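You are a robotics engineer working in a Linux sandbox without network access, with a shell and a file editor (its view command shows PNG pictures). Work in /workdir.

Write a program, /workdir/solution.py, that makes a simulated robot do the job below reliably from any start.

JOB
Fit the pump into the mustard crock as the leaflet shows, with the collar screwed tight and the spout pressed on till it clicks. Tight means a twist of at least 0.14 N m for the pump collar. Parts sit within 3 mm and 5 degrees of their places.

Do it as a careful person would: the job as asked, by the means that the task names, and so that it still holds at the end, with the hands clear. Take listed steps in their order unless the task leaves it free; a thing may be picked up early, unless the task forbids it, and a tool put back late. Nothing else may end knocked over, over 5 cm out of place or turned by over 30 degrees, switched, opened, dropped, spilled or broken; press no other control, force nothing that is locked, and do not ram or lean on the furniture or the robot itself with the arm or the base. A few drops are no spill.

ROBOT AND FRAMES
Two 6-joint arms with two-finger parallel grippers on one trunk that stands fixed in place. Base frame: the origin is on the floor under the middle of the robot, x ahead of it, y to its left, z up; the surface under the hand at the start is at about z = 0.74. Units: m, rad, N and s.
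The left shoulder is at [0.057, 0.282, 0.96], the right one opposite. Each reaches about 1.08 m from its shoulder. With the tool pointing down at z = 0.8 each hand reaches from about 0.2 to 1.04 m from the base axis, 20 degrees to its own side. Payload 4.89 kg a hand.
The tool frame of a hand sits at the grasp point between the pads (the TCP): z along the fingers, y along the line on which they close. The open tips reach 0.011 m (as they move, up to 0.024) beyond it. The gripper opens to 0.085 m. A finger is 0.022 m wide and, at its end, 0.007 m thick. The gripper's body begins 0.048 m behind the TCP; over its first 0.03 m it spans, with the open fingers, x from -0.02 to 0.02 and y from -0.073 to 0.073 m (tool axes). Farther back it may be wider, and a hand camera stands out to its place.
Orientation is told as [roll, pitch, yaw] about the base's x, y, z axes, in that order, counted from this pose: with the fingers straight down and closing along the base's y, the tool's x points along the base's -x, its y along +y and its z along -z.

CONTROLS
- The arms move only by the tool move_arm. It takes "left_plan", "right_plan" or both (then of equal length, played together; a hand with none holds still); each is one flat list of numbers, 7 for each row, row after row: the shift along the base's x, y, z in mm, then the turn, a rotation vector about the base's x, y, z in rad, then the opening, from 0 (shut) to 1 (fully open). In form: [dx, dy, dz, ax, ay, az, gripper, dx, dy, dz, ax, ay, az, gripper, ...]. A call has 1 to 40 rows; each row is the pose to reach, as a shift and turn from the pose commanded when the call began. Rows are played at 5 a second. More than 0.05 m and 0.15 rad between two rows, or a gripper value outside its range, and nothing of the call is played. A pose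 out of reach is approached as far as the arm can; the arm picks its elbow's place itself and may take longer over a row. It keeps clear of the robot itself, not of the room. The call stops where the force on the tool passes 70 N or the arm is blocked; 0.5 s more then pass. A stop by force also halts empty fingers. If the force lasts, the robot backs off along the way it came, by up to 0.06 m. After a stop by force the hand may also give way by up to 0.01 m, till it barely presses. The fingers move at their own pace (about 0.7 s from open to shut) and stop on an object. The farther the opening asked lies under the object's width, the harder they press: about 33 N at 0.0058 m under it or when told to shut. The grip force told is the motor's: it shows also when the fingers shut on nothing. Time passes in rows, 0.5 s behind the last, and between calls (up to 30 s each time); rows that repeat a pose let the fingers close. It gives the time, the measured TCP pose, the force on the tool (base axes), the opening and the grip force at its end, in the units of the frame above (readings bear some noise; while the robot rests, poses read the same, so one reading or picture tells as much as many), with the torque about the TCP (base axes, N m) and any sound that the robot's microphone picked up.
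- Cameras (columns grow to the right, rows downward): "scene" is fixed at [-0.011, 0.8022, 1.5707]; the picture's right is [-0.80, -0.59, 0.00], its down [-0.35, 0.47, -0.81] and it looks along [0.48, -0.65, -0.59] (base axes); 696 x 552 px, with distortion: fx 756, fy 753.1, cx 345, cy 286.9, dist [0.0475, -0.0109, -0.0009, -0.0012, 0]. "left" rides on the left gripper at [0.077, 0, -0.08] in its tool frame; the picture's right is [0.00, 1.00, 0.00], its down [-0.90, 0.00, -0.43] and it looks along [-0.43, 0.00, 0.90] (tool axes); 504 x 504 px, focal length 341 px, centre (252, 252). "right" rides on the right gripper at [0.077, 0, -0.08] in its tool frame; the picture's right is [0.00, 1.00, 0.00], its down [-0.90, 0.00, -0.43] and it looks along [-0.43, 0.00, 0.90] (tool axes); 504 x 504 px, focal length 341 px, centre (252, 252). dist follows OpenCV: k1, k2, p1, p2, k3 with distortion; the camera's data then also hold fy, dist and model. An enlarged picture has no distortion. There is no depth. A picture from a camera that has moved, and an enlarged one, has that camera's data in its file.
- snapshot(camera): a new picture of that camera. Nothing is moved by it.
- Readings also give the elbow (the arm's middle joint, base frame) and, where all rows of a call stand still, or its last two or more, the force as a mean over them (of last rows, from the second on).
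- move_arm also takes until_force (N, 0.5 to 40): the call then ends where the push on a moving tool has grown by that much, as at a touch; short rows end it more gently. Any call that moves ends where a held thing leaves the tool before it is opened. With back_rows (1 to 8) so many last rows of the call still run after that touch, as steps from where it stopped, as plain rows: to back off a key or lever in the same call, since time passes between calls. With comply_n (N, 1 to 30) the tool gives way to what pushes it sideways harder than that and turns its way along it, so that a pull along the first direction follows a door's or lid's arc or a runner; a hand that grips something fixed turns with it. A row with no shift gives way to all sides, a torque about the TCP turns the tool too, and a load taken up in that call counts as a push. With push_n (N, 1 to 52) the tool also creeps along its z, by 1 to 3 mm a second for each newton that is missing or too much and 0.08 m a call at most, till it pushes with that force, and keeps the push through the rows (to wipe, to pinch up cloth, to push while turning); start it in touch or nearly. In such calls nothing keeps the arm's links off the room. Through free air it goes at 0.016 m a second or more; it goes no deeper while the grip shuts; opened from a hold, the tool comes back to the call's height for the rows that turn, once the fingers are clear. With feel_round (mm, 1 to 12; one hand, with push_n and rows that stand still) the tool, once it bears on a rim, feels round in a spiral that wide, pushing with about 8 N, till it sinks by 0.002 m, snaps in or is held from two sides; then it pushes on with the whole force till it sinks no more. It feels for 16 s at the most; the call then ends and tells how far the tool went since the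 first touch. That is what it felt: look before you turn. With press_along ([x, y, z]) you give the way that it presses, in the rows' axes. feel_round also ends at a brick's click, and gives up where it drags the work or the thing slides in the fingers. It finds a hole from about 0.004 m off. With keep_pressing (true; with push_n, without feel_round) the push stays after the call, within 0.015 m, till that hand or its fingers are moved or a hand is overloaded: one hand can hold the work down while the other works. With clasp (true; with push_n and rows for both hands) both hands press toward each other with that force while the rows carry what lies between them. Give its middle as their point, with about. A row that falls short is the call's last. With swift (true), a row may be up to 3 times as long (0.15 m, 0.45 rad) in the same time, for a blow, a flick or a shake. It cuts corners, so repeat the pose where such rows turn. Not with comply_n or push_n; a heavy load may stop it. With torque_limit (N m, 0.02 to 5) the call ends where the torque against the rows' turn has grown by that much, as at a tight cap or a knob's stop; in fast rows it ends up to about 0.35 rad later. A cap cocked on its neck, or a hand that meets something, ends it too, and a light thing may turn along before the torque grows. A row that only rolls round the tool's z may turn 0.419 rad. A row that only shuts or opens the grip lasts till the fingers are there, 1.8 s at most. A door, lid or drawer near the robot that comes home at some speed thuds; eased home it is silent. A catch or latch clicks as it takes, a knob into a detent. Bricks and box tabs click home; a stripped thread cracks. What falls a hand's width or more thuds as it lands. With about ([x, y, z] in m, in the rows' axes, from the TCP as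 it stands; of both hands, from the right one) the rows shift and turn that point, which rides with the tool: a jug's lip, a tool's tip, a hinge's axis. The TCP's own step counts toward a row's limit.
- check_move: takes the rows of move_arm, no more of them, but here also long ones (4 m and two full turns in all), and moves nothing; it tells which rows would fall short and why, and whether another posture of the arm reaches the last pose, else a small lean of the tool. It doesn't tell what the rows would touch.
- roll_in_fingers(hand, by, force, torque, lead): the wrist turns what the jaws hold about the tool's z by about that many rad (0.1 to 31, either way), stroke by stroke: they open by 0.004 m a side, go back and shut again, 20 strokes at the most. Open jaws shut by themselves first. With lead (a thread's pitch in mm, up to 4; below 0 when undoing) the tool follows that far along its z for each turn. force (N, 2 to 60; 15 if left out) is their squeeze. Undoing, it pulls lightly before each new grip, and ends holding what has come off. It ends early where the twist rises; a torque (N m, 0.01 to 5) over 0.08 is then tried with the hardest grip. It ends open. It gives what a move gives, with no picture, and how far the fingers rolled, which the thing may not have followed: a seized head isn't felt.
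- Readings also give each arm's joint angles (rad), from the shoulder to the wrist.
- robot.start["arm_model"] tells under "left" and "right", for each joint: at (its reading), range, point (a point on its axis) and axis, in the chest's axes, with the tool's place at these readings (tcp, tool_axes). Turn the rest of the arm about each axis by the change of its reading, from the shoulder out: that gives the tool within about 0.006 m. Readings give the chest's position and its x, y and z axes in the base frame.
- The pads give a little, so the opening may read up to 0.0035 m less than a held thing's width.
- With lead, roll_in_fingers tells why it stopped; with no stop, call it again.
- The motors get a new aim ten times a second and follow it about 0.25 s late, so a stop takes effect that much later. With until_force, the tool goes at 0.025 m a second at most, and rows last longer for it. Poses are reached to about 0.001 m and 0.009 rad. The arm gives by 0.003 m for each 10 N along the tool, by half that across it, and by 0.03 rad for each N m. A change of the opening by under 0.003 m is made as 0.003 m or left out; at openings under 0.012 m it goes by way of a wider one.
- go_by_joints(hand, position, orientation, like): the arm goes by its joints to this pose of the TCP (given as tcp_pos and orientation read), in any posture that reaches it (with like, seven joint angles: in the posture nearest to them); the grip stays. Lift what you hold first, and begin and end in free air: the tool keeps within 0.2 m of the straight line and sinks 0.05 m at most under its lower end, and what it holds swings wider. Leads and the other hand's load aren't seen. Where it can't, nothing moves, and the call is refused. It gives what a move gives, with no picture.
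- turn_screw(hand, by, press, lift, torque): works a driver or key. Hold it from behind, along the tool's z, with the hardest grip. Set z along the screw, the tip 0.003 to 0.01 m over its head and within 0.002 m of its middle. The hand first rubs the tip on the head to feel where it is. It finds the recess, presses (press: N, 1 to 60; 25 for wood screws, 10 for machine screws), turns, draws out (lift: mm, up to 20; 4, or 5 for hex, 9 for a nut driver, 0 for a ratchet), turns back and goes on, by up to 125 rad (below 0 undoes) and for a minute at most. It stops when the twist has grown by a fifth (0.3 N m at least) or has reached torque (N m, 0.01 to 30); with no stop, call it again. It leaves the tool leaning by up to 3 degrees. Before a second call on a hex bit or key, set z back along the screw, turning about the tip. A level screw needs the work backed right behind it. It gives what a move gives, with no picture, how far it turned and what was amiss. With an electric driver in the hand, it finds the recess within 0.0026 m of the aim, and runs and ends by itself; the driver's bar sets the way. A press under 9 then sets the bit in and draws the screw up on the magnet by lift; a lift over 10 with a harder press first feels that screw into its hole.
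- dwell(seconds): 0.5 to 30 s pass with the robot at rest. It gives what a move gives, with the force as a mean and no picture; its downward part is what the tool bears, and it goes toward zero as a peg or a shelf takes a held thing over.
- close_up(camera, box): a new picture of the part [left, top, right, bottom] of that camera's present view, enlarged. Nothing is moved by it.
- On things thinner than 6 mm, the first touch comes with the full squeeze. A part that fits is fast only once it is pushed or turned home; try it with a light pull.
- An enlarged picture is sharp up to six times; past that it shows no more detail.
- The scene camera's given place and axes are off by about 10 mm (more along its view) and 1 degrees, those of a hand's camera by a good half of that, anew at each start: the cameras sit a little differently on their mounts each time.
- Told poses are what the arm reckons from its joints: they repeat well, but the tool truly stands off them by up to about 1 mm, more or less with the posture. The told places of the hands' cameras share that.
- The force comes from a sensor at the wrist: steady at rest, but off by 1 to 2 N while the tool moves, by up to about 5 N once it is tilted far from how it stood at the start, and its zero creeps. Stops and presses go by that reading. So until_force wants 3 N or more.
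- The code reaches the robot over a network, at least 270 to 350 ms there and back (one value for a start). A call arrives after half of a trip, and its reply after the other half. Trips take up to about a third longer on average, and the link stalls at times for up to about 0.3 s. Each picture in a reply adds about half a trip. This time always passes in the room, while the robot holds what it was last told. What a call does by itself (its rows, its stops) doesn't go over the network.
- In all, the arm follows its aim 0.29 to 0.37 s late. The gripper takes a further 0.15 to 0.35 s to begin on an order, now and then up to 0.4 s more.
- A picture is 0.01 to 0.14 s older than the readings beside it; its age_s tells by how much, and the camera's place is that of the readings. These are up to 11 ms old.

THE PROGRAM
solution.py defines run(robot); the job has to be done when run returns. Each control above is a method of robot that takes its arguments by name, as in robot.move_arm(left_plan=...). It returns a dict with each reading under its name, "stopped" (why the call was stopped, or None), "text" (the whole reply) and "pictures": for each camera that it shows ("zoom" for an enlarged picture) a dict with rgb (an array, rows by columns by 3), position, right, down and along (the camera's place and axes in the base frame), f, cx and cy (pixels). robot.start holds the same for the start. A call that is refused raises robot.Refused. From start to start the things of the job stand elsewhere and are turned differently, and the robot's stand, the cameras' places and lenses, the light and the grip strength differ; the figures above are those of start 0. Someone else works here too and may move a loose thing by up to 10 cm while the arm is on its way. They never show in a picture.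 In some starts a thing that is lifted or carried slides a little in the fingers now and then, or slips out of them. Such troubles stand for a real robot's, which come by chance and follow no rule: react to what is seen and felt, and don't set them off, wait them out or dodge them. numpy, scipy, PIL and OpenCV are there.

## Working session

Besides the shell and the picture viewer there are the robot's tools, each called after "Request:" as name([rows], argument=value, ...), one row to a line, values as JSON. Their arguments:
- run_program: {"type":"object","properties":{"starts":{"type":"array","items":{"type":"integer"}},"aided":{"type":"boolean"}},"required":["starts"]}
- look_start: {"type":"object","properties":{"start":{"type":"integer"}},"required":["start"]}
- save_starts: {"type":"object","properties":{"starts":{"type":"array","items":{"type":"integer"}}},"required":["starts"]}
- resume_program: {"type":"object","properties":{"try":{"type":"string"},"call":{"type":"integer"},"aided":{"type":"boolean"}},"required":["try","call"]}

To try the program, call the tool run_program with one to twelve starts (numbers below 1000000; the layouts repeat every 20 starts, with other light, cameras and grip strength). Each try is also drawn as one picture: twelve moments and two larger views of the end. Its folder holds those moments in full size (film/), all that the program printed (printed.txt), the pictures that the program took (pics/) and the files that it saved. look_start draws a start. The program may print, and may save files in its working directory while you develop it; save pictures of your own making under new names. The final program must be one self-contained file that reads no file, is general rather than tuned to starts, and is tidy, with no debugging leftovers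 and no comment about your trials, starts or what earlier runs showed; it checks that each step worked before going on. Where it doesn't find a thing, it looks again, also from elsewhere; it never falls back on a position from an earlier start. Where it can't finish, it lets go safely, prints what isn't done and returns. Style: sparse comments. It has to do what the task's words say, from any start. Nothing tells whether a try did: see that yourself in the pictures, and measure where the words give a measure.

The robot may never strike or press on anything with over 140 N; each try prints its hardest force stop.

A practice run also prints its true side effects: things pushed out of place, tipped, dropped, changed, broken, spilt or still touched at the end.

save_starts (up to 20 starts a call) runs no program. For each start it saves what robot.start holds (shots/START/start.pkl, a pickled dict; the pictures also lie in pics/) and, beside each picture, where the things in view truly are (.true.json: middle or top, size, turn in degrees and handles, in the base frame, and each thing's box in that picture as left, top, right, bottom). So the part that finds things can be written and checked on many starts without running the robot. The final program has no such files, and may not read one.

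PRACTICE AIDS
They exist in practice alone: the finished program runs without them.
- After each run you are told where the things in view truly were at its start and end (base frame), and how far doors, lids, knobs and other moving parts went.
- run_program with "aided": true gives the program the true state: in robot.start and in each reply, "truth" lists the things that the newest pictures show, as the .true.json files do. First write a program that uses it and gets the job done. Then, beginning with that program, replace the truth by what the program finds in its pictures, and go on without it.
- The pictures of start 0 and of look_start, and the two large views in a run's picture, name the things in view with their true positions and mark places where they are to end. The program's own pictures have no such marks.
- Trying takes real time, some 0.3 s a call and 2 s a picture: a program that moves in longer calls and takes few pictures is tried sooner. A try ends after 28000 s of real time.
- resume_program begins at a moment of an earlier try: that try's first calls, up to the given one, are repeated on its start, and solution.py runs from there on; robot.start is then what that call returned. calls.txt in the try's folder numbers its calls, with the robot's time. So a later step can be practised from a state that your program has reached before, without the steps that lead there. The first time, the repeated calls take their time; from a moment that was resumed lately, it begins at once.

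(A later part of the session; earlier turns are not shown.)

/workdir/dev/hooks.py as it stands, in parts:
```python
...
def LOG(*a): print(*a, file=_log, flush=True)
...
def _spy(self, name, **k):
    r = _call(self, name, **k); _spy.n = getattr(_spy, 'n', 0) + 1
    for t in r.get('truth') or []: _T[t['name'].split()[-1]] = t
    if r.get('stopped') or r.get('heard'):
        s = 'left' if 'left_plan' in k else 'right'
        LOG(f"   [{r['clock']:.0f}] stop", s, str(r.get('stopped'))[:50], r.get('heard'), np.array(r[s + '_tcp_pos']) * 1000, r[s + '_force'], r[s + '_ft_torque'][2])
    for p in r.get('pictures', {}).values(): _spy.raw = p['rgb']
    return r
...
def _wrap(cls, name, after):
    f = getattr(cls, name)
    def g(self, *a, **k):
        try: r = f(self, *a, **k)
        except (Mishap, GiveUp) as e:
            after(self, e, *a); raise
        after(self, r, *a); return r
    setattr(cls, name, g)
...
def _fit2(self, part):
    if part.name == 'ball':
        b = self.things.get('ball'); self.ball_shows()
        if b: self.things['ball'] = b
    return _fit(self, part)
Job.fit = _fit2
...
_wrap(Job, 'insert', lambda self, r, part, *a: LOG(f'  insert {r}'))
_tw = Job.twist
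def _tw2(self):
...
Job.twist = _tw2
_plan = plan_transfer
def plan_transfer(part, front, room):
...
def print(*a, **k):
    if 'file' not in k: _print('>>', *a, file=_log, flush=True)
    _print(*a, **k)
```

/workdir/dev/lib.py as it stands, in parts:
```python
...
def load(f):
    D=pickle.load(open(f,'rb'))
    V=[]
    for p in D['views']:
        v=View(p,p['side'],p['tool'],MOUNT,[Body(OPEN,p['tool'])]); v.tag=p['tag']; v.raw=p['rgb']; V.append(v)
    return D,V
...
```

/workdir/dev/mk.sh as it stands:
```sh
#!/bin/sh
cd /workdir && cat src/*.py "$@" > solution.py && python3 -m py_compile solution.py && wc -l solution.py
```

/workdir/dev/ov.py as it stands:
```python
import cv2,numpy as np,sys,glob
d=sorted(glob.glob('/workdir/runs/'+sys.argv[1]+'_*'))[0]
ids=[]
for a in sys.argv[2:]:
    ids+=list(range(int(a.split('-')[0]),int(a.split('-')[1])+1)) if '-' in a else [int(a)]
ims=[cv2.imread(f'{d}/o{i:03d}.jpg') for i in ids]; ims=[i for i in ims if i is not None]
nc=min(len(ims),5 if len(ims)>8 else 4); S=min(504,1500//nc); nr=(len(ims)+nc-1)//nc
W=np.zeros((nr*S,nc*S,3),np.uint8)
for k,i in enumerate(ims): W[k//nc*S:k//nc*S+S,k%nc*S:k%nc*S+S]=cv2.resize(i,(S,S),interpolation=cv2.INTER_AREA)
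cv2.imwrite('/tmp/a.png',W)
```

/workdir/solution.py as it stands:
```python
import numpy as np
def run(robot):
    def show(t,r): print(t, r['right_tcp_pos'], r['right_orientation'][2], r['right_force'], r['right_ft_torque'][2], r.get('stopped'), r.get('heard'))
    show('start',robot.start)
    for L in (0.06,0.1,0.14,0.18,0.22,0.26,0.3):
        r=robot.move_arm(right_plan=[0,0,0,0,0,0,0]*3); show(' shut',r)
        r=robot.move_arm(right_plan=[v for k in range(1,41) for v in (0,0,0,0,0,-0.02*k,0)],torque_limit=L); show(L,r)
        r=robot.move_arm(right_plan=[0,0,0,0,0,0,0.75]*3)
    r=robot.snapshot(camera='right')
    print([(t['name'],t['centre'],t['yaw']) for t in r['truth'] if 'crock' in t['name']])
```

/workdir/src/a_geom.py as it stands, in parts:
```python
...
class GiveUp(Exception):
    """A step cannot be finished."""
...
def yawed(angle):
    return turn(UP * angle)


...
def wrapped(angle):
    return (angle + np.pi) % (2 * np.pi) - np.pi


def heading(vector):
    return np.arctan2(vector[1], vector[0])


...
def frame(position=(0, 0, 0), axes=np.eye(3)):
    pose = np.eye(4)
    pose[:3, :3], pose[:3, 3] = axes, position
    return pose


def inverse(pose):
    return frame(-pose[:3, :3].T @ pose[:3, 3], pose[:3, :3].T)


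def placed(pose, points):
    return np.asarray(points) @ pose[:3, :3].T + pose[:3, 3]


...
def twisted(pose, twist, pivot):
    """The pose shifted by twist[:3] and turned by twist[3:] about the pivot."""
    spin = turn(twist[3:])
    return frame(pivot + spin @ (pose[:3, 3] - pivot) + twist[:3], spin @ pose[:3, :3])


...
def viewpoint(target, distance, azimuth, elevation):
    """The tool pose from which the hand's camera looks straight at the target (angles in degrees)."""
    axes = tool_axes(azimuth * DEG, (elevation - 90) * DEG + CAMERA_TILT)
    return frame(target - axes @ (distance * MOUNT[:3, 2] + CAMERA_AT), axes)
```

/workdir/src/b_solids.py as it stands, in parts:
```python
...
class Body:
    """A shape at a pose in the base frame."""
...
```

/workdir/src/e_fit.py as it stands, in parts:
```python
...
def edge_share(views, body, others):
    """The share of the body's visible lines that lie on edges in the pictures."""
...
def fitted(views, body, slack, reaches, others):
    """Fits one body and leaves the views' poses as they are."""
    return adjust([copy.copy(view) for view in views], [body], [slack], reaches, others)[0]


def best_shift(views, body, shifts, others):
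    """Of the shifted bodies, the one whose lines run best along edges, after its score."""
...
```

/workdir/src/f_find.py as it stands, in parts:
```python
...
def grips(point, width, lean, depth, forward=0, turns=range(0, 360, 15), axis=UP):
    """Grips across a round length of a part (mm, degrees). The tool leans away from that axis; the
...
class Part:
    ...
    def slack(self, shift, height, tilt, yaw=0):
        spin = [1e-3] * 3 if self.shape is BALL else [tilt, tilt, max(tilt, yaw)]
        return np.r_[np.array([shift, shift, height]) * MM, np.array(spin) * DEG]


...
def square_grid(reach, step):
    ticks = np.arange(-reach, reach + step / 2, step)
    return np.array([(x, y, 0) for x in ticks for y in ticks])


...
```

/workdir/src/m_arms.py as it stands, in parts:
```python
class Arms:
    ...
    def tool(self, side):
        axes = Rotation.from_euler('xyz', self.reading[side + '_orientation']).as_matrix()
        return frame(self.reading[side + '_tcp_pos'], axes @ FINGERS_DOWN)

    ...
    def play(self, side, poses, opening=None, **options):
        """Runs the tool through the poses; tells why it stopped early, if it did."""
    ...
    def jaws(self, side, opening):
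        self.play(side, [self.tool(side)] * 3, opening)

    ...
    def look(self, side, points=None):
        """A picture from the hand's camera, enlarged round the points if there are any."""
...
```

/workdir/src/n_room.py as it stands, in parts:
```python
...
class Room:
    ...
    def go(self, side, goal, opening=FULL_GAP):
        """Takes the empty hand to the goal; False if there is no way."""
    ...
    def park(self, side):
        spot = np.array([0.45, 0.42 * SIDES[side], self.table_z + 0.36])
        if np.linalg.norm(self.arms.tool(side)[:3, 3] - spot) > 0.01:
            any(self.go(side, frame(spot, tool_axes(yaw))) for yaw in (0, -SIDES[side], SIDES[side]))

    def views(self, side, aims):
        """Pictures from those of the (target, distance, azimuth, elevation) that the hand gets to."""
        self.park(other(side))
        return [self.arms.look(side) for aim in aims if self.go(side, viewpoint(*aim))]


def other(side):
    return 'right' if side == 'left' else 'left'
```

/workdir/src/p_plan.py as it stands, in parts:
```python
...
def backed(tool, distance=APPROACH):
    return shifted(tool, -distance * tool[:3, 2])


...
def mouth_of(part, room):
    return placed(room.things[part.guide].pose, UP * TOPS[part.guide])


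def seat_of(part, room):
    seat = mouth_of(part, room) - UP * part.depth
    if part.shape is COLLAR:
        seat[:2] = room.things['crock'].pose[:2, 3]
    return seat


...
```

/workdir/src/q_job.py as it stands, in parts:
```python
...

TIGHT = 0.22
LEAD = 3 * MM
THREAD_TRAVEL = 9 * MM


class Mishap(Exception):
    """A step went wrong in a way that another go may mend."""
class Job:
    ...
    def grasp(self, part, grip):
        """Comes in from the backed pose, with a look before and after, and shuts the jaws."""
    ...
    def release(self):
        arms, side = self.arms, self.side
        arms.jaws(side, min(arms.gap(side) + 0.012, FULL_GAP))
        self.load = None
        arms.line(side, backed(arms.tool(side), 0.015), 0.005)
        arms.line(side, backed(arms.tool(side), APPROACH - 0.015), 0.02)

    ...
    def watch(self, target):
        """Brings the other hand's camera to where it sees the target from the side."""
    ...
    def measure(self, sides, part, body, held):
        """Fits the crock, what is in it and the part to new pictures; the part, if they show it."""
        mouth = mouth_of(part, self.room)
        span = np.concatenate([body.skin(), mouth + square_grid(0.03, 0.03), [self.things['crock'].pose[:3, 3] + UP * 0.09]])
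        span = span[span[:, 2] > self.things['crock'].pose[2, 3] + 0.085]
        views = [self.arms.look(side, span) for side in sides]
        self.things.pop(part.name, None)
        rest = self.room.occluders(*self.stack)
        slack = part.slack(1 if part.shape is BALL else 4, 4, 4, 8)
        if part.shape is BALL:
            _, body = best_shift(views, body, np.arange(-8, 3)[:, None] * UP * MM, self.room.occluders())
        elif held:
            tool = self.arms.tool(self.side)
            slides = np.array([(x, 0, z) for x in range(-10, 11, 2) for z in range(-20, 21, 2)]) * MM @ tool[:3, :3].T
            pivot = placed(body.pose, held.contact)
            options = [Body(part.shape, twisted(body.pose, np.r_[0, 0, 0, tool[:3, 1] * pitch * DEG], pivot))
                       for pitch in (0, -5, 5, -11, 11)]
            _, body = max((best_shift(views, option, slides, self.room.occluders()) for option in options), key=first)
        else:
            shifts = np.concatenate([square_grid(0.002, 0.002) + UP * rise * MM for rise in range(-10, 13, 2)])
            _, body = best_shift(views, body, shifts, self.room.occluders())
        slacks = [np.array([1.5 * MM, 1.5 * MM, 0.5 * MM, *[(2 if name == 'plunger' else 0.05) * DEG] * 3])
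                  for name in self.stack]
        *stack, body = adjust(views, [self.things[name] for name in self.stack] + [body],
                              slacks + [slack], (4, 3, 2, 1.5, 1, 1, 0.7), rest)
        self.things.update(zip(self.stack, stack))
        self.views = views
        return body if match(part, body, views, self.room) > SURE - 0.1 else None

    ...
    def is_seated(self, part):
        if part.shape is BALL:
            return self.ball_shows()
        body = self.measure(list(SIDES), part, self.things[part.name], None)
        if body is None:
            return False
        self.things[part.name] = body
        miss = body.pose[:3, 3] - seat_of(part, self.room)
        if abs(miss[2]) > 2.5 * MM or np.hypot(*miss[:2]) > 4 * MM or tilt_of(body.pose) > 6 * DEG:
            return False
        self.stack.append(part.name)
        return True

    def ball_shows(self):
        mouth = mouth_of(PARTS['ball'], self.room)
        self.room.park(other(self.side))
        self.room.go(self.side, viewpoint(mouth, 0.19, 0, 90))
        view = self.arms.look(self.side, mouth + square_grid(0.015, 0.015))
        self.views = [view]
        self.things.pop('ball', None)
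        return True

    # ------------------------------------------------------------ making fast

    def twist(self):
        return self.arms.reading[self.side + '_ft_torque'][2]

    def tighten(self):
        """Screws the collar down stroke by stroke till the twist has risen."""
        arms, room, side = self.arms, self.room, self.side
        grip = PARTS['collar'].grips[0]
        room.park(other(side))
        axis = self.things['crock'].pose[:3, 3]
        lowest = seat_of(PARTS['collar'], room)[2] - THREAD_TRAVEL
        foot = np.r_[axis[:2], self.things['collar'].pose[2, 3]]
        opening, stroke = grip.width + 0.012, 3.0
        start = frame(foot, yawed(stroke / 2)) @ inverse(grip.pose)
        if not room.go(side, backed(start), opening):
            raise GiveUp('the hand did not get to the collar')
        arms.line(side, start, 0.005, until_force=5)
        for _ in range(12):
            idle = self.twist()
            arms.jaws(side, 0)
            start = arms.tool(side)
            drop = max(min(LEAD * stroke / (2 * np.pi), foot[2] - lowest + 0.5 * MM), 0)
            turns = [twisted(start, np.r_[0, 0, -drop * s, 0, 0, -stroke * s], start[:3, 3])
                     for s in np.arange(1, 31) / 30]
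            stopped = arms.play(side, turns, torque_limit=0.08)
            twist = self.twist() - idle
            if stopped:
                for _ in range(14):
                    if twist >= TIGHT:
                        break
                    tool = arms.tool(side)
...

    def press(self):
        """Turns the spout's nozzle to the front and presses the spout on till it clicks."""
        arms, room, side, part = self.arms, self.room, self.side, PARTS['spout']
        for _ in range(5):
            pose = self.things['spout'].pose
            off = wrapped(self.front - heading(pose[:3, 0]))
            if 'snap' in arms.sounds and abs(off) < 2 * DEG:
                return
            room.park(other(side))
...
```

```bash
cd /workdir; python3 - <<'E'
import pickle,cv2,numpy as np,glob,json
ims=[pickle.load(open(f,'rb'))['rgb'][:,:,::-1] for f in sorted(glob.glob('runs/016_start3/bore*.pkl'))]
cv2.imwrite('/tmp/a.png',np.hstack([cv2.resize(i[100:404,100:404],(600,600),interpolation=cv2.INTER_CUBIC) for i in ims]))
for s in range(20):
    d={}
    for f in glob.glob(f'shots/{s}/**/*.true.json',recursive=True):
        j=json.load(open(f))
        for t in (j if isinstance(j,list) else j.get('things',[])): d[t['name']]=t
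    print(s,[(d[n].get('yaw'),np.round(d[n]['centre'][:2],3).tolist()) for n in d if 'crock' in n or 'board' in n or 'leaflet' in n])
E
```

```text
0 [(-90.0, [0.592, -0.015]), (-90.0, [0.592, -0.015])]
1 [(-90.0, [0.592, -0.015]), (-90.0, [0.592, -0.015]), (-92.0, [0.834, 0.063])]
2 [(-90.0, [0.592, -0.015]), (-90.0, [0.592, -0.015]), (-86.0, [0.84, 0.032])]
3 [(-90.0, [0.592, -0.115]), (-90.0, [0.592, -0.115]), (-90.0, [0.833, -0.061])]
4 [(-90.0, [0.642, 0.035])]
5 [(-90.0, [0.642, -0.065]), (-86.0, [0.893, -0.107])]
6 [(-90.0, [0.592, 0.085]), (-90.0, [0.592, 0.085]), (-94.0, [0.849, 0.131])]
7 [(-90.0, [0.592, -0.015]), (-90.0, [0.592, -0.015])]
8 [(-90.0, [0.642, -0.065]), (-90.0, [0.642, -0.065])]
9 [(-90.0, [0.592, 0.035]), (-90.0, [0.592, 0.035])]
10 [(-90.0, [0.642, 0.035]), (-91.0, [0.897, 0.082]), (-90.0, [0.642, 0.035])]
11 [(-90.0, [0.592, -0.065]), (-90.0, [0.592, -0.065])]
12 [(-90.0, [0.592, -0.015]), (-90.0, [0.592, -0.015])]
13 [(-90.0, [0.592, -0.015]), (-90.0, [0.592, -0.015])]
14 [(-90.0, [0.642, -0.065]), (-90.0, [0.642, -0.065])]
15 [(-90.0, [0.642, 0.035]), (-90.0, [0.642, 0.035]), (-88.0, [0.903, 0.052])]
16 [(-90.0, [0.592, -0.015]), (-90.0, [0.852, 0.085]), (-90.0, [0.592, -0.015])]
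17 [(-90.0, [0.592, -0.065]), (-90.0, [0.592, -0.065]), (-87.0, [0.864, -0.063])]
18 [(-90.0, [0.642, 0.035]), (-90.0, [0.642, 0.035])]
19 [(-90.0, [0.592, -0.015]), (-83.0, [0.851, -0.072]), (-90.0, [0.592, -0.015])]
```

View /tmp/a.png

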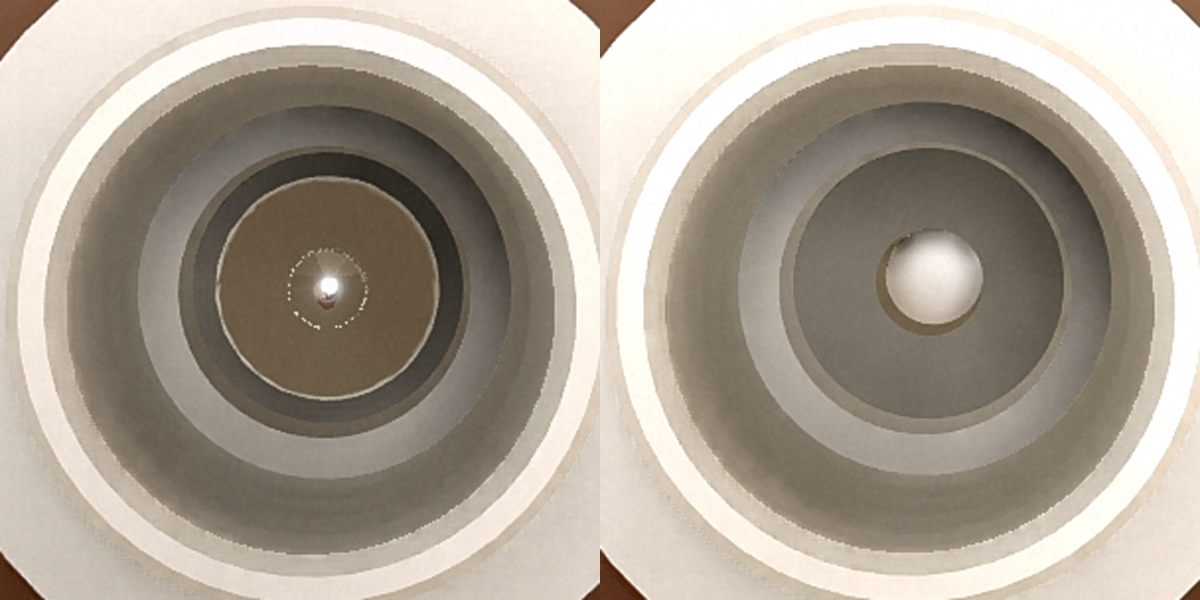

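```bash
cd /workdir; python3 - <<'E'
p='src/q_job.py'; s=open(p).read()
old=s[s.index("    def ball_shows(self):"):s.index("    def press(self):")]
new='''    def ball_shows(self):
        """Looks down the barrel for the ball's outline."""
        mouth = mouth_of(PARTS['ball'], self.room)
        if not any(self.room.visit(side, viewpoint(mouth, 0.19, 0, 90)) and (view := self.arms.look(
                side, mouth + square_grid(0.015, 0.015))) for side in (self.side, other(self.side))):
            raise GiveUp('no camera gets over the barrel')
        barrel = fitted([view], self.things['barrel'], PARTS['barrel'].slack(2, 0.1, 0.1), (2, 1.5, 1), [])
        ball = Body(BALL, frame(placed(barrel.pose, UP * BALL_SEAT)))
        _, ball = best_shift([view], ball, square_grid(0.0016, 0.0004), [])
        ball = fitted([view], ball, PARTS['ball'].slack(0.5, 0.1, 0), (0.5, 0.5), [])
        self.views = [view]; self.dbg = edge_share([view], ball, [])
        return edge_share([view], ball, []) > 0.6

    # ------------------------------------------------------------ making fast

    def roll(self, angle, step, lead=0, **options):
        """Turns the hand about the upright, following that lead. Tells how far, and what stopped it."""
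        start = self.arms.tool(self.side)
        angles = np.linspace(0, angle, int(abs(angle) / step) + 2)[1:]
        poses = [twisted(start, np.r_[0, 0, lead * a / (2 * np.pi), 0, 0, a], start[:3, 3]) for a in angles]
        stopped = self.arms.play(self.side, poses, **options)
        done = heading(self.arms.tool(self.side)[:3, 0]) - heading(start[:3, 0])
        return wrapped(done - angle / 2) + angle / 2, stopped

    def take_seated(self, part, grip, opening):
        """Grips a part that sits on the crock, after a look that all is still there."""
        body = self.things[part.name]
        if not self.room.visit(self.side, backed(body.pose @ inverse(grip.pose)), opening):
            raise Mishap('the hand did not get there')
        self.grasp(part, grip)

    def screw_down(self):
        """Strokes till the twist rises, then slow ones till it has passed what counts as tight."""
        arms, side, part = self.arms, self.side, PARTS['collar']
        grip, foot = part.grips[0], self.things['collar'].pose[:3, 3]
        self.things['collar'] = Body(COLLAR, frame(foot, yawed(STROKE / 2)))
        self.take_seated(part, grip, grip.width + 0.014)
        slow, tight = 0, False
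        for _ in range(24):
            if slow:
                done, stopped = self.roll(-0.58, 0.015, LEAD, torque_limit=TIGHT)
            else:
                done, stopped = self.roll(-STROKE, 0.1, LEAD, torque_limit=0.08)
            if stopped and (slow or 'torque' not in stopped):
                tight = 'torque' in stopped
                break
            slow = 2 if stopped else max(slow - 1, 0)
            arms.jaws(side, grip.width + 0.012)
            self.roll(-done, 0.25)
            arms.jaws(side, 0)
        self.things['collar'] = Body(COLLAR, arms.tool(side) @ grip.pose)
        self.release()
        return tight

    def tighten(self):
        part = PARTS['collar']
        tight = self.screw_down()
        self.stack.remove('collar')
        body = self.measure(self.watch(self.things['collar'].middle), part, self.things['collar'], None)
        self.things['collar'] = body
        self.stack.append('collar')
        if not tight or body.pose[2, 3] > seat_of(part, self.room)[2] - THREAD_TRAVEL + 2 * MM:
            raise GiveUp('the collar is not tight')

'''
s=s.replace(old,new)
s=s.replace("TIGHT = 0.22\n","TIGHT = 0.22\nSTROKE = 3.0\nBALL_SEAT = 27 * MM\n")
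s=s.replace('''        if part.shape is BALL:
            return self.ball_shows()
''','''        if part.shape is BALL:
            if not self.ball_shows():
                return False
            self.things.pop('ball', None)
            return True
''')
open(p,'w').write(s)
p='src/n_room.py'; s=open(p).read()
s=s.replace('''    def views(self, side, aims):''','''    def visit(self, side, goal, opening=FULL_GAP):
        self.park(other(side))
        return self.go(side, goal, opening)

    def views(self, side, aims):''')
open(p,'w').write(s)
p='dev/hooks.py'; s=open(p).read()
a=s.index("_tw = Job.twist"); b=s.index("_plan = plan_transfer")
s=s[:a]+'''_wrap(Job, 'roll', lambda self, r, angle, *a: angle < 0 and LOG(f'   roll {r[0]:.2f} {str(r[1])[-75:-40]}', self.arms.tool(self.side)[:3, 3] * 1000, self.arms.reading[self.side + '_force'], self.arms.reading[self.side + '_ft_torque'][2]))
'''+s[b:]
s=s.replace("""        b = self.things.get('ball'); self.ball_shows()
        if b: self.things['ball'] = b
""","""        self.ball_shows()
""")
s=s.replace("""    if r.get('stopped') or r.get('heard'):""","""    if r.get('heard') or r.get('stopped') and 'until_force' not in k and 'torque_limit' not in k:""")
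s+='''
_run = run
def run(robot):
    try: _run(robot)
    except Exception: LOG(traceback.format_exc()); raise
    LOG('end', [(n, t['centre'], t['yaw'], t['tilt']) for n, t in _T.items() if n in ('crock', *PARTS)])
'''
open(p,'w').write(s)
E
dev/mk.sh dev/hooks.py
```

```text
1590 solution.py
```

Request:
run_program(starts=[0,1,2,4,9,10], aided=true)

```text
start 0: the program ran to its end; ended at 1270 s after 750 calls; force stops 0; side effects: none; picture: runs/019_start0/film.png
truly, at the start (base frame, m): pump barrel middle [0.657, 0.18, 0.805], turned 132.0 degrees; valve ball middle [0.532, 0.125, 0.767], turned -90.0 degrees; pump plunger middle [0.526, 0.229, 0.798], turned -143.0 degrees; pump collar middle [0.638, -0.191, 0.769], turned 14.0 degrees; pump spout middle [0.509, -0.21, 0.767], turned 101.0 degrees; mustard crock middle [0.592, -0.015, 0.809], turned -90.0 degrees; blue prep board middle [0.592, -0.015, 0.771], turned -90.0 degrees
truly, at the end (base frame, m): pump plunger middle [0.592, -0.015, 0.873], turned -144.0 degrees; pump collar middle [0.592, -0.015, 0.872], turned 63.0 degrees; pump spout middle [0.497, -0.216, 0.792], turned 101.0 degrees
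collar: it is not where it was; trying again
spout: it caught on the way in; trying again
spout: it caught on the way in; trying again
spout: it caught on the way in; trying again
spout: it does not show in the hand as it should; trying again
spout: there is no way to take it; trying again
spout: it is not where it was; trying again
spout: the jaws did not close on it; trying again
spout: it is not where it was; trying again
spout: there is no way to take it; trying again
spout: it is not where it was; trying again
Stopped: the spout would not go in. Not done: fit the spout, press the spout on

start 1: the program ran to its end; ended at 1452 s after 854 calls; force stops 0; side effects: none; picture: runs/019_start1/film.png
truly, at the start (base frame, m): pump barrel middle [0.625, 0.212, 0.805], turned -106.0 degrees; valve ball middle [0.532, 0.125, 0.767], turned -90.0 degrees; pump plunger middle [0.407, 0.148, 0.749], turned 70.0 degrees; pump collar middle [0.667, -0.145, 0.769], turned 16.0 degrees; pump spout middle [0.571, -0.198, 0.767], turned -7.0 degrees; mustard crock middle [0.592, -0.015, 0.809], turned -90.0 degrees; blue prep board middle [0.592, -0.015, 0.771], turned -90.0 degrees; mustard pump leaflet middle [0.834, 0.063, 0.873], turned -92.0 degrees
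truly, at the end (base frame, m): valve ball middle [0.532, 0.125, 0.767], turned -90.0 degrees; pump plunger middle [0.407, 0.148, 0.749], turned 70.0 degrees; pump collar middle [0.667, -0.145, 0.769], turned 16.0 degrees; pump spout middle [0.571, -0.198, 0.767], turned -7.0 degrees
barrel: it is not in its seat; trying again
barrel: there is no way to take it; trying again
barrel: there is no way to take it; trying again
barrel: there is no way to take it; trying again
barrel: it is not where it was; trying again
barrel: there is no way to take it; trying again
barrel: there is no way to take it; trying again
barrel: there is no way to take it; trying again
barrel: there is no way to take it; trying again
barrel: there is no way to take it; trying again
Stopped: the barrel would not go in. Not done: fit the barrel, fit the ball, fit the plunger, fit the collar, screw the collar tight, fit the spout, press the spout on

start 2: the program ran to its end; ended at 508 s after 264 calls; force stops 0; side effects: none; picture: runs/019_start2/film.png
truly, at the start (base frame, m): pump barrel middle [0.623, 0.262, 0.793], turned 62.0 degrees; valve ball middle [0.532, 0.125, 0.767], turned -90.0 degrees; pump plunger middle [0.483, 0.165, 0.798], turned -34.0 degrees; pump collar middle [0.643, -0.266, 0.769], turned -114.0 degrees; pump spout middle [0.539, -0.207, 0.767], turned 163.0 degrees; mustard crock middle [0.592, -0.015, 0.809], turned -90.0 degrees; blue prep board middle [0.592, -0.015, 0.771], turned -90.0 degrees; mustard pump leaflet middle [0.84, 0.032, 0.873], turned -86.0 degrees
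truly, at the end (base frame, m): pump barrel middle [0.592, -0.016, 0.828], turned 59.0 degrees; valve ball middle [0.592, -0.016, 0.81], turned -91.0 degrees; pump plunger middle [0.592, -0.016, 0.873], turned -35.0 degrees; pump collar middle [0.592, -0.015, 0.872], turned -112.0 degrees; pump spout middle [0.569, -0.016, 0.92], turned -90.0 degrees
The pump is fitted.

start 4: the program ran to its end; ended at 487 s after 264 calls; force stops 0; side effects: none; picture: runs/019_start4/film.png
truly, at the start (base frame, m): pump barrel middle [0.642, 0.207, 0.805], turned -90.0 degrees; valve ball middle [0.582, 0.175, 0.767], turned -90.0 degrees; pump plunger middle [0.536, 0.155, 0.798], turned 54.0 degrees; pump collar middle [0.702, -0.21, 0.769], turned -171.0 degrees; pump spout middle [0.522, -0.182, 0.767], turned -3.0 degrees; mustard crock middle [0.642, 0.035, 0.809], turned -90.0 degrees
truly, at the end (base frame, m): pump barrel middle [0.642, 0.035, 0.828], turned -88.0 degrees; valve ball middle [0.642, 0.035, 0.81], turned -151.0 degrees; pump plunger middle [0.642, 0.035, 0.873], turned 54.0 degrees; pump collar middle [0.642, 0.035, 0.872], turned -165.0 degrees; pump spout middle [0.619, 0.035, 0.92], turned -90.0 degrees
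The pump is fitted.

start 9: the program ran to its end; ended at 470 s after 264 calls; force stops 0; side effects: none; picture: runs/019_start9/film.png
truly, at the start (base frame, m): pump barrel middle [0.675, 0.277, 0.805], turned -81.0 degrees; valve ball middle [0.532, 0.175, 0.767], turned -90.0 degrees; pump plunger middle [0.478, -0.041, 0.798], turned -87.0 degrees; pump collar middle [0.688, -0.164, 0.769], turned 144.0 degrees; pump spout middle [0.445, -0.177, 0.752], turned -70.0 degrees; mustard crock middle [0.592, 0.035, 0.809], turned -90.0 degrees; blue prep board middle [0.592, 0.035, 0.771], turned -90.0 degrees
truly, at the end (base frame, m): pump barrel middle [0.593, 0.035, 0.828], turned -81.0 degrees; valve ball middle [0.593, 0.035, 0.81], turned -120.0 degrees; pump plunger middle [0.593, 0.035, 0.873], turned -87.0 degrees; pump collar middle [0.592, 0.035, 0.872], turned 151.0 degrees; pump spout middle [0.569, 0.035, 0.92], turned -90.0 degrees
The pump is fitted.

start 10: the program ran to its end; ended at 515 s after 288 calls; force stops 0; side effects: none; picture: runs/019_start10/film.png
truly, at the start (base frame, m): pump barrel middle [0.67, 0.278, 0.805], turned -176.0 degrees; valve ball middle [0.582, 0.175, 0.767], turned -90.0 degrees; pump plunger middle [0.53, 0.209, 0.798], turned -1.0 degrees; pump collar middle [0.738, -0.16, 0.769], turned -13.0 degrees; pump spout middle [0.586, -0.154, 0.767], turned -151.0 degrees; mustard crock middle [0.642, 0.035, 0.809], turned -90.0 degrees; mustard pump leaflet middle [0.897, 0.082, 0.873], turned -91.0 degrees; blue prep board middle [0.642, 0.035, 0.771], turned -90.0 degrees
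truly, at the end (base frame, m): pump barrel middle [0.642, 0.035, 0.828], turned 177.0 degrees; valve ball middle [0.642, 0.035, 0.81], turned -87.0 degrees; pump plunger middle [0.642, 0.035, 0.873], turned -2.0 degrees; pump collar middle [0.642, 0.035, 0.872], turned -12.0 degrees; pump spout middle [0.619, 0.035, 0.92], turned -90.0 degrees
spout: it is not where it was; trying again
The pump is fitted.
```

```bash
cd /workdir; cut -c1-200 runs/019_start1/log.txt | head -22; echo; cut -c1-200 runs/019_start0/log.txt | sed -n '/plan collar/,$p' | head -64; grep -h "^  ball" runs/019*/log.txt | cut -c1-30 | tr '\n' ' '
```

```text
found crock err [-0.1  0.4  1.4] tilt 0.0/0
found barrel err [0.  0.9 1.4] tilt 0.0/0
found ball err [-0.7  0.9  0.9] tilt 0.0/0
found plunger err [-0.8  0.9  0.9] tilt 93.8/94
found collar err [-0.  -0.2  1.4] tilt 0.0/0
found spout err [-0.3 -0.3  0.9] tilt 0.0/0 yaw 0.0
plan barrel left w31 open 51 pick lean 0 x [-1.  0.  0.] z [ 0.  0. -1.] place lean 0 x [-1.  0.  0.] z [ 0.  0. -1.] 0.8s
  glance o0 barrel m0.72 e0.75 err [-0.2  0.1  1.5] tilt 0.1/0
  glance o1 barrel m0.80 e0.79 err [-0.7  0.2  1.9] tilt 0.3/0
  grasp None gap 30.8
  measure o2 held barrel 2 m0.85 e0.82 moved [-0.1 -0.1 -0.2] 0.1 off [ 0.4  1.1 34.4] err [-1.4 -0.6  1.7] tilt 0.1/0 | crock e0.78 err [-0.8 -0.6  2.3] t
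  measure o4 held barrel 2 m0.86 e0.83 moved [-0.  -0.   0.4] 0.0 off [-0.4  0.7  7.3] err [-1.1 -1.3  1.7] tilt 0.1/0 | crock e0.78 err [-0.7 -0.9  2.4] t
  insert None
  measure o6 seat barrel 2 m0.77 e0.67 moved [ 0.1  0.4 -1.7] 0.1 off [ 0.5  0.7 -2.8] err [-0.7  0.4  1. ] tilt 0.2/0 | crock e0.72 err [-1.1 -1.2  3.5] t
>> barrel: it is not in its seat; trying again
located barrel None err [153.3  93.4 -19. ] tilt 177.3/0 [745.5  77.2 808.9]
plan none barrel 0.0s
>> barrel: there is no way to take it; trying again
located barrel None err [134.  156.8 -54.3] tilt 86.4/0 [725.8 140.8 773.7]
plan none barrel 0.0s
>> barrel: there is no way to take it; trying again
located barrel None err [138.3 249.3 -18.2] tilt 172.2/0 [730.1 233.4 809.7]

plan collar right w55 open 75 pick lean 0 x [-1.  0.  0.] z [ 0.  0. -1.] place lean 0 x [-1.  0.  0.] z [ 0.  0. -1.] 0.9s
  glance o24 collar m0.08 e0.09 err [  5.9 -55.7   0.9] tilt 0.0/0
  grasp it is not where it was gap 75.2
>> collar: it is not where it was; trying again
located collar None err [-0.5 -0.3  0.9] tilt 0.0/0 [ 637.5 -130.3  769.9]
plan collar right w55 open 75 pick lean 0 x [-0.7  0.7  0. ] z [ 0.  0. -1.] place lean 0 x [-1.  0.  0.] z [ 0.  0. -1.] 0.6s
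  glance o25 collar m0.79 e0.89 err [-0.6 -0.2  1.3] tilt 0.4/0
  glance o26 collar m0.91 e0.88 err [-0.9 -0.2  1.4] tilt 0.3/0
  grasp None gap 55.3
  measure o27 held collar 2 m0.89 e0.87 moved [-0.6  0.6 -0.8] 0.3 off [ 0.2  0.3 34.6] err [-0.6  0.4  0.9] tilt 0.1/1 | crock e0.83 err [-0.6  0.8  2. ] t
  measure o29 held collar 2 m0.86 e0.89 moved [ 0.2 -0.1 -0. ] 0.1 off [0.  0.6 7.4] err [-0.4  0.1  0.7] tilt 0.2/1 | crock e0.78 err [-0.3  0.5  2.1] t
  insert None
  measure o31 seat collar 2 m0.87 e0.84 moved [0.1 0.  0.1] 0.7 off [0.2 0.1 0.2] err [-0.   0.5  0.1] tilt 0.4/0 | crock e0.88 err [-0.5  0.4  2.3] t
== fit collar None at 292 s
  glance o33 collar m0.80 e0.89 err [ 0.  -0.5  0.4] tilt 0.4/0
  glance o34 collar m0.81 e0.88 err [-0.2 -0.5  0.6] tilt 0.4/0
  grasp None gap 54.3
   roll -2.99  [592.2 -14.9 885.7] [-0.2, -0.8, 0.7] 0.04
   roll -2.99  [592.1 -14.8 884.1] [-0.3, -0.6, 0.4] 0.04
   roll -3.00  [591.9 -14.5 882.9] [1.3, 3.9, 0.0] 0.03
   roll -3.00  [591.8 -14.4 881.7] [0.9, 3.0, 0.0] 0.03
   roll -3.00  [592.  -14.7 880.4] [2.2, 1.7, 0.4] 0.04
   roll -3.00  [592.  -15.  879.1] [0.1, -1.2, 0.4] 0.04
   roll -0.50 torque grew by the amount asked; th [591.6 -15.9 879. ] [0.7, -0.9, 0.6] -0.1
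   roll -0.23 torque grew by the amount asked; th [591.8 -15.9 879.2] [0.1, -0.4, 0.2] 0.01
  measure o35 seat collar 2 m0.91 e0.86 moved [ 0.2  1.3 -1.1] 0.6 off [ 0.1  0.6 -8.6] err [0.  0.1 0.1] tilt 0.1/0 | crock e0.89 err [-0.2 -0.6  2.3] t
plan spout right w8 open 28 pick lean 0 x [-1.  -0.2  0. ] z [-0. -0. -1.] place lean 0 x [ 1. -0.  0.] z [ 0. -0. -1.] 0.4s
  glance o37 spout m0.92 e0.87 err [-0.3  0.5  0.6] tilt 0.2/0 yaw -0.3
  glance o38 spout m0.90 e0.84 err [-0.   0.5  1.1] tilt 0.2/0 yaw -0.3
  grasp None gap 8.4
  measure o39 held spout 2 m0.75 e0.86 moved [-0.7  0.1  0.7] 0.2 off [-0.7  0.2 35.4] err [-0.4 -0.2  1.2] tilt 0.4/0 yaw 0.1 | crock e0.90 err [-0.  -0.2  1.9] t
  measure o41 held spout 2 m0.77 e0.84 moved [ 0.4 -0.   0.2] 0.2 off [-0.1  1.7  6.8] err [0.4 0.1 1.6] tilt 0.1/0 yaw 0.0 | crock e0.90 err [ 0.4 -0.2  2. ] t
  measure o43 held spout 2 m0.77 e0.84 moved [-0.  -0.  -0.1] 0.1 off [-0.5  1.6  6.7] err [ 0.2 -0.3  1.6] tilt 0.1/0 yaw 0.1 | crock e0.90 err [ 0.4 -0.2  2.1] t
  measure o45 held spout 2 m0.77 e0.84 moved [ 0.1  0.  -0. ] 0.1 off [0.4 1.1 7.2] err [0.1 0.3 1.2] tilt 0.0/0 yaw -0.1 | crock e0.90 err [ 0.3 -0.4  2.2] t
  measure o47 held spout 2 m0.76 e0.83 moved [0.2 0.2 0.8] 1.1 off [-1.4  4.2  8.1] err [0.4 0.3 0.9] tilt 1.1/1 yaw -0.0 | crock e0.90 err [ 0.4 -0.3  2.1] t
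  measure o49 held spout 2 m0.76 e0.84 moved [-0.  -0.  -0.1] 0.2 off [0.1 1.  6.8] err [ 0.2 -0.3  1. ] tilt 0.2/0 yaw 0.2 | crock e0.90 err [ 0.4 -0.2  2.1] t
  measure o51 held spout 2 m0.75 e0.83 moved [0.  0.  0.3] 0.2 off [0.8 0.4 6.4] err [0.1 0.  1.6] tilt 0.3/0 yaw 0.1 | crock e0.89 err [ 0.6 -0.1  2.1] t
  insert it caught on the way in
>> spout: it caught on the way in; trying again
located spout None err [-0.4  0.3  0.4] tilt 0.0/0 yaw -0.3 [ 507.9 -210.6  767.4]
plan spout right w8 open 28 pick lean 0 x [-1.  -0.2  0. ] z [-0. -0. -1.] place lean 0 x [ 1. -0.  0.] z [ 0. -0. -1.] 0.4s
  glance o53 spout m0.92 e0.86 err [-0.4  0.4  0.6] tilt 0.1/0 yaw -0.4
  glance o54 spout m0.88 e0.82 err [-0.5  0.5  1.3] tilt 0.1/0 yaw -0.4
  grasp None gap 8.4
  measure o55 held spout 2 m0.78 e0.87 moved [0.1 0.1 0.6] 0.3 off [ 1.7 -4.7 36.7] err [ 0.1 -0.6  1.5] tilt 0.4/1 yaw -0.1 | crock e0.90 err [-0.1 -0.2  1.8] t
  measure o57 held spout 2 m0.78 e0.83 moved [0.4 0.3 0. ] 0.1 off [-0.4  0.   6.5] err [0.4 0.2 1.2] tilt 0.2/0 yaw -0.1 | crock e0.90 err [ 0.4 -0.8  1.7] t
  measure o59 held spout 2 m0.77 e0.83 moved [ 0.3 -0.1  0.3] 0.6 off [-0.8  2.9  7.7] err [0.  0.5 1.4] tilt 0.7/1 yaw -0.2 | crock e0.89 err [ 0.2 -0.1  1.7] t
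  measure o61 held spout 2 m0.77 e0.83 moved [-0.1  0.1 -0.2] 0.1 off [ 0.2 -0.5  6.7] err [0.1 0.1 1.5] tilt 0.3/1 yaw -0.1 | crock e0.90 err [ 0.4 -0.3  1.8] t
  measure o63 held spout 2 m0.76 e0.81 moved [0.4 0.1 1. ] 1.3 off [0.1 4.5 8.8] err [ 0.2 -0.2  1.5] tilt 1.0/1 yaw -0.2 | crock e0.90 err [ 0.4 -0.   1.8] t
  measure o65 held spout 2 m0.76 e0.81 moved [-0.1  0.1  0. ] 0.1 off [0.3 0.8 7.1] err [-0.2 -0.   1.2] tilt 0.3/0 yaw -0.1 | crock e0.89 err [ 0.4 -0.2  1.7] t
  insert it caught on the way in
>> spout: it caught on the way in; trying again
located spout None err [-0.5 -0.5  0.4] tilt 0.0/0 yaw -0.3 [ 506.9 -211.4  767.4]
plan spout right w8 open 28 pick lean 0 x [-1.  -0.2  0. ] z [-0. -0. -1.] place lean 0 x [ 1. -0.  0.] z [ 0. -0. -1.] 0.4s
  glance o67 spout m0.93 e0.87 err [-0.8 -0.4  0.6] tilt 0.1/0 yaw -0.4
  glance o68 spout m0.87 e0.81 err [-0.4 -0.5  1.4] tilt 0.0/0 yaw -0.3
  grasp None gap 8.4
  measure o69 held spout 2 m0.76 e0.86 moved [-2.7  0.1 -0.6] 6.2 off [-2.5 -4.6 34.5] err [-0.3 -0.2  1. ] tilt 6.3/6 yaw -0.2 | crock e0.90 err [ 0.3 -0.   1.5] t
  measure o71 held spout 2 m0.81 e0.85 moved [ 0.3 -0.2 -0.1] 0.6 off [0.5 0.9 7.3] err [-0.3  0.1  0.4] tilt 0.5/1 yaw -0.8 | crock e0.88 err [-0.  -0.1  1.6] t
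  measure o73 held spout 2 m0.80 e0.84 moved [0.7 1.3 1.8] 4.8 off [-0.6  4.1  8. ] err [ 0.1 -0.5  1. ] tilt 4.4/5 yaw -0.2 | crock e0.90 err [0.1 0.1 1.6] tilt
  measure o75 held spout 2 m0.80 e0.85 moved [-0.1  0.3  0.1] 0.5 off [0.  1.  7.1] err [-0.3  0.3  1.4] tilt 0.7/1 yaw -0.2 | crock e0.90 err [0.4 0.1 1.7] tilt
  measure o77 held spout 2 m0.81 e0.85 moved [-0.   0.1  0.1] 0.2 off [-1.7  0.8  7.1] err [-0.2 -0.4  1.1] tilt 0.6/1 yaw -0.0 | crock e0.90 err [0.5 0.2 1.7] tilt
  measure o79 held spout 2 m0.80 e0.86 moved [-0.   0.  -0.1] 0.0 off [0.1 0.4 7. ] err [-0.1  0.6  1.2] tilt 0.3/0 yaw -0.1 | crock e0.88 err [0.4 0.3 1.8] tilt
  insert it caught on the way in
  ball False 0.30495027 [0.532   ball True 0.8498633 [0.592,    ball False 0.38428426 [0.582   ball True 0.865358 [0.641, 0   ball False 0.35070145 [0.532   ball True 0.86224073 [0.592,   ball False 0.3201778 [0.582,   ball True 0.86178845 [0.643,   ball False 0.30959558 [0.532   ball True 0.8571705 [0.593,  
```

```bash
cd /workdir; sed -i "s/glob.glob('\/workdir\/runs\/'+sys.argv\[1\]+'_\*')/glob.glob('\/workdir\/runs\/'+sys.argv[1]+('' if 'start' in sys.argv[1] else '_*'))/" dev/ov.py; python3 dev/ov.py 019_start0 37-42 47 48 ; grep -n "" runs/019_start0/calls.txt | sed -n '255,290p' | cut -d: -f2 | tr '\n' ';'
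```

```text
255 474.6 s move_arm;256 474.9 s close_up;257 475.4 s close_up;258 477.4 s move_arm;259 477.8 s close_up;260 478.3 s close_up;261 480.3 s move_arm;262 480.6 s close_up;263 481.1 s close_up;264 483.1 s move_arm;265 484.8 s move_arm;266 486.2 s move_arm;267 486.6 s close_up;268 487.0 s close_up;269 489.1 s move_arm;270 489.4 s close_up;271 489.9 s close_up;272 491.9 s move_arm;273 493.7 s move_arm;274 495.1 s move_arm;275 495.4 s close_up;276 495.9 s close_up;277 497.9 s move_arm;278 499.7 s move_arm;279 501.1 s move_arm;280 501.4 s check_move;281 505.2 s move_arm;282 505.6 s check_move;283 512.4 s move_arm;284 515.9 s move_arm;285 517.9 s move_arm;286 519.7 s move_arm;287 521.3 s move_arm;288 521.7 s check_move;289 523.7 s move_arm;290 524.0 s snapshot;
```

View /tmp/a.png

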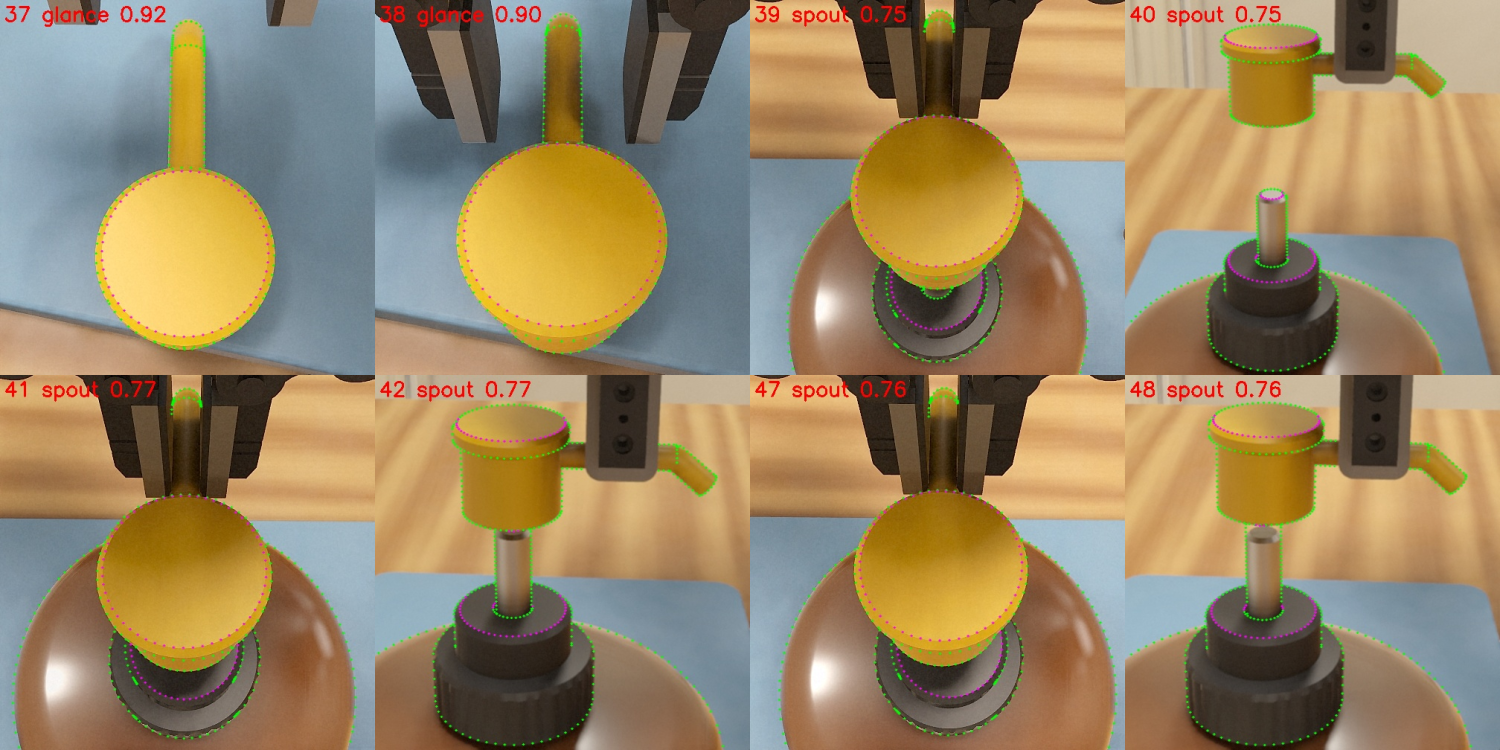

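```bash
cd /workdir; cut -c1-170 runs/019_start0/log.txt | sed -n '/plan collar/,$p' | tail -n +65; python3 dev/ov.py 019_start0 81-95
```

```text
>> spout: it caught on the way in; trying again
located spout None err [-0.4  0.5  0.4] tilt 0.0/0 yaw 0.4 [ 507.9 -211.4  767.4]
plan spout right w8 open 28 pick lean 0 x [-1.  -0.2  0. ] z [-0. -0. -1.] place lean 0 x [ 1. -0.  0.] z [ 0. -0. -1.] 0.4s
  glance o81 spout m0.92 e0.87 err [-0.7  0.3  0.5] tilt 0.2/0 yaw 0.4
  glance o82 spout m0.88 e0.82 err [-0.2  0.2  1.4] tilt 0.1/0 yaw 0.5
  grasp None gap 8.4
  measure o83 held spout 2 m0.29 e0.30 moved [-11.5   0.9 -10.1] 12.4 off [-11.5   2.7  25.4] err [ 0.2  0.1 11.7] tilt 12.4/58 yaw 4.7 | crock e0.91 err [0.1 0.  1.4] ti
  insert it does not show in the hand as it should
>> spout: it does not show in the hand as it should; trying again
located spout None err [-17.3  13.8 -23.1] tilt 178.1/86 yaw 122.3 [ 480.3 -202.5  768.9]
plan none spout 13.3s
>> spout: there is no way to take it; trying again
located spout None err [ 13.1 -14.8 -20.2] tilt 36.2/86 yaw -48.3 [ 509.8 -230.3  771.7]
plan spout right w8 open 28 pick lean 7 x [-0.8  0.6  0. ] z [-0.1 -0.1 -1. ] place lean 30 x [ 1. -0.  0.] z [-0.  -0.5 -0.9] 0.6s
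  glance o85 spout m0.38 e0.25 err [ 13.2 -19.4 -20.3] tilt 36.2/86 yaw -47.8
  grasp it is not where it was gap 27.9
>> spout: it is not where it was; trying again
located spout None err [ -4.8  22.2 -26.8] tilt 87.3/86 yaw 86.4 [ 492.3 -194.4  765.1]
plan spout right w8 open 28 pick lean 13 x [ 0.1 -1.   0.2] z [ 0.2 -0.2 -1. ] place lean 80 x [1.  0.3 0. ] z [ 0.3 -1.  -0.2] 5.0s
  glance o86 spout m0.60 e0.61 err [ -7.2  21.3 -26.8] tilt 86.7/86 yaw 90.3
  glance o87 spout m0.61 e0.59 err [ -7.5  21.6 -26.7] tilt 86.2/86 yaw 91.1
  grasp the jaws did not close on it gap 27.9
>> spout: the jaws did not close on it; trying again
located spout None err [-14.5  17.9 -26.1] tilt 84.6/86 yaw 108.2 [ 482.8 -198.6  765.8]
plan spout right w8 open 28 pick lean 18 x [ 0.5 -0.9  0.2] z [ 0.3 -0.  -1. ] place lean 70 x [1.  0.3 0. ] z [ 0.2 -0.9 -0.3] 1.8s
  glance o88 spout m0.36 e0.26 err [-15.7  16.7 -26.2] tilt 84.7/86 yaw 108.1
  grasp it is not where it was gap 28.3
>> spout: it is not where it was; trying again
located spout None err [-17.3  14.  -22.9] tilt 177.8/86 yaw 122.4 [ 480.3 -202.3  769.1]
plan none spout 13.2s
>> spout: there is no way to take it; trying again
located spout None err [-18.8  11.5  -7.6] tilt 34.1/86 yaw 124.5 [ 478.4 -205.   784. ]
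plan spout right w36 open 56 pick lean 11 x [-0.9  0.5  0.1] z [-0.1  0.2 -1. ] place lean 25 x [-0.9 -0.2 -0.4] z [ 0.4  0.1 -0.9] 0.3s
  glance o89 spout m0.37 e0.33 err [-21.9  17.9  -7.7] tilt 34.0/86 yaw 125.7
  grasp it is not where it was gap 57.2
>> spout: it is not where it was; trying again
== fit spout the spout would not go in at 1267 s
>> Stopped: the spout would not go in. Not done: fit the spout, press the spout on
end [('barrel', [0.592, -0.015, 0.828], 132.0, 0), ('ball', [0.592, -0.015, 0.81], -113.0, 83), ('plunger', [0.592, -0.015, 0.873], -144.0, 0), ('collar', [0.592, -0.015,[ WARN:0@0.018] global loadsave.cpp:275 findDecoder imread_('/workdir/runs/019_start0/o090.jpg'): can't open/read file: check file path/integrity
[ WARN:0@0.018] global loadsave.cpp:275 findDecoder imread_('/workdir/runs/019_start0/o091.jpg'): can't open/read file: check file path/integrity
[ WARN:0@0.018] global loadsave.cpp:275 findDecoder imread_('/workdir/runs/019_start0/o092.jpg'): can't open/read file: check file path/integrity
[ WARN:0@0.018] global loadsave.cpp:275 findDecoder imread_('/workdir/runs/019_start0/o093.jpg'): can't open/read file: check file path/integrity
[ WARN:0@0.018] global loadsave.cpp:275 findDecoder imread_('/workdir/runs/019_start0/o094.jpg'): can't open/read file: check file path/integrity
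[ WARN:0@0.018] global loadsave.cpp:275 findDecoder imread_('/workdir/runs/019_start0/o095.jpg'): can't open/read file: check file path/integrity
```

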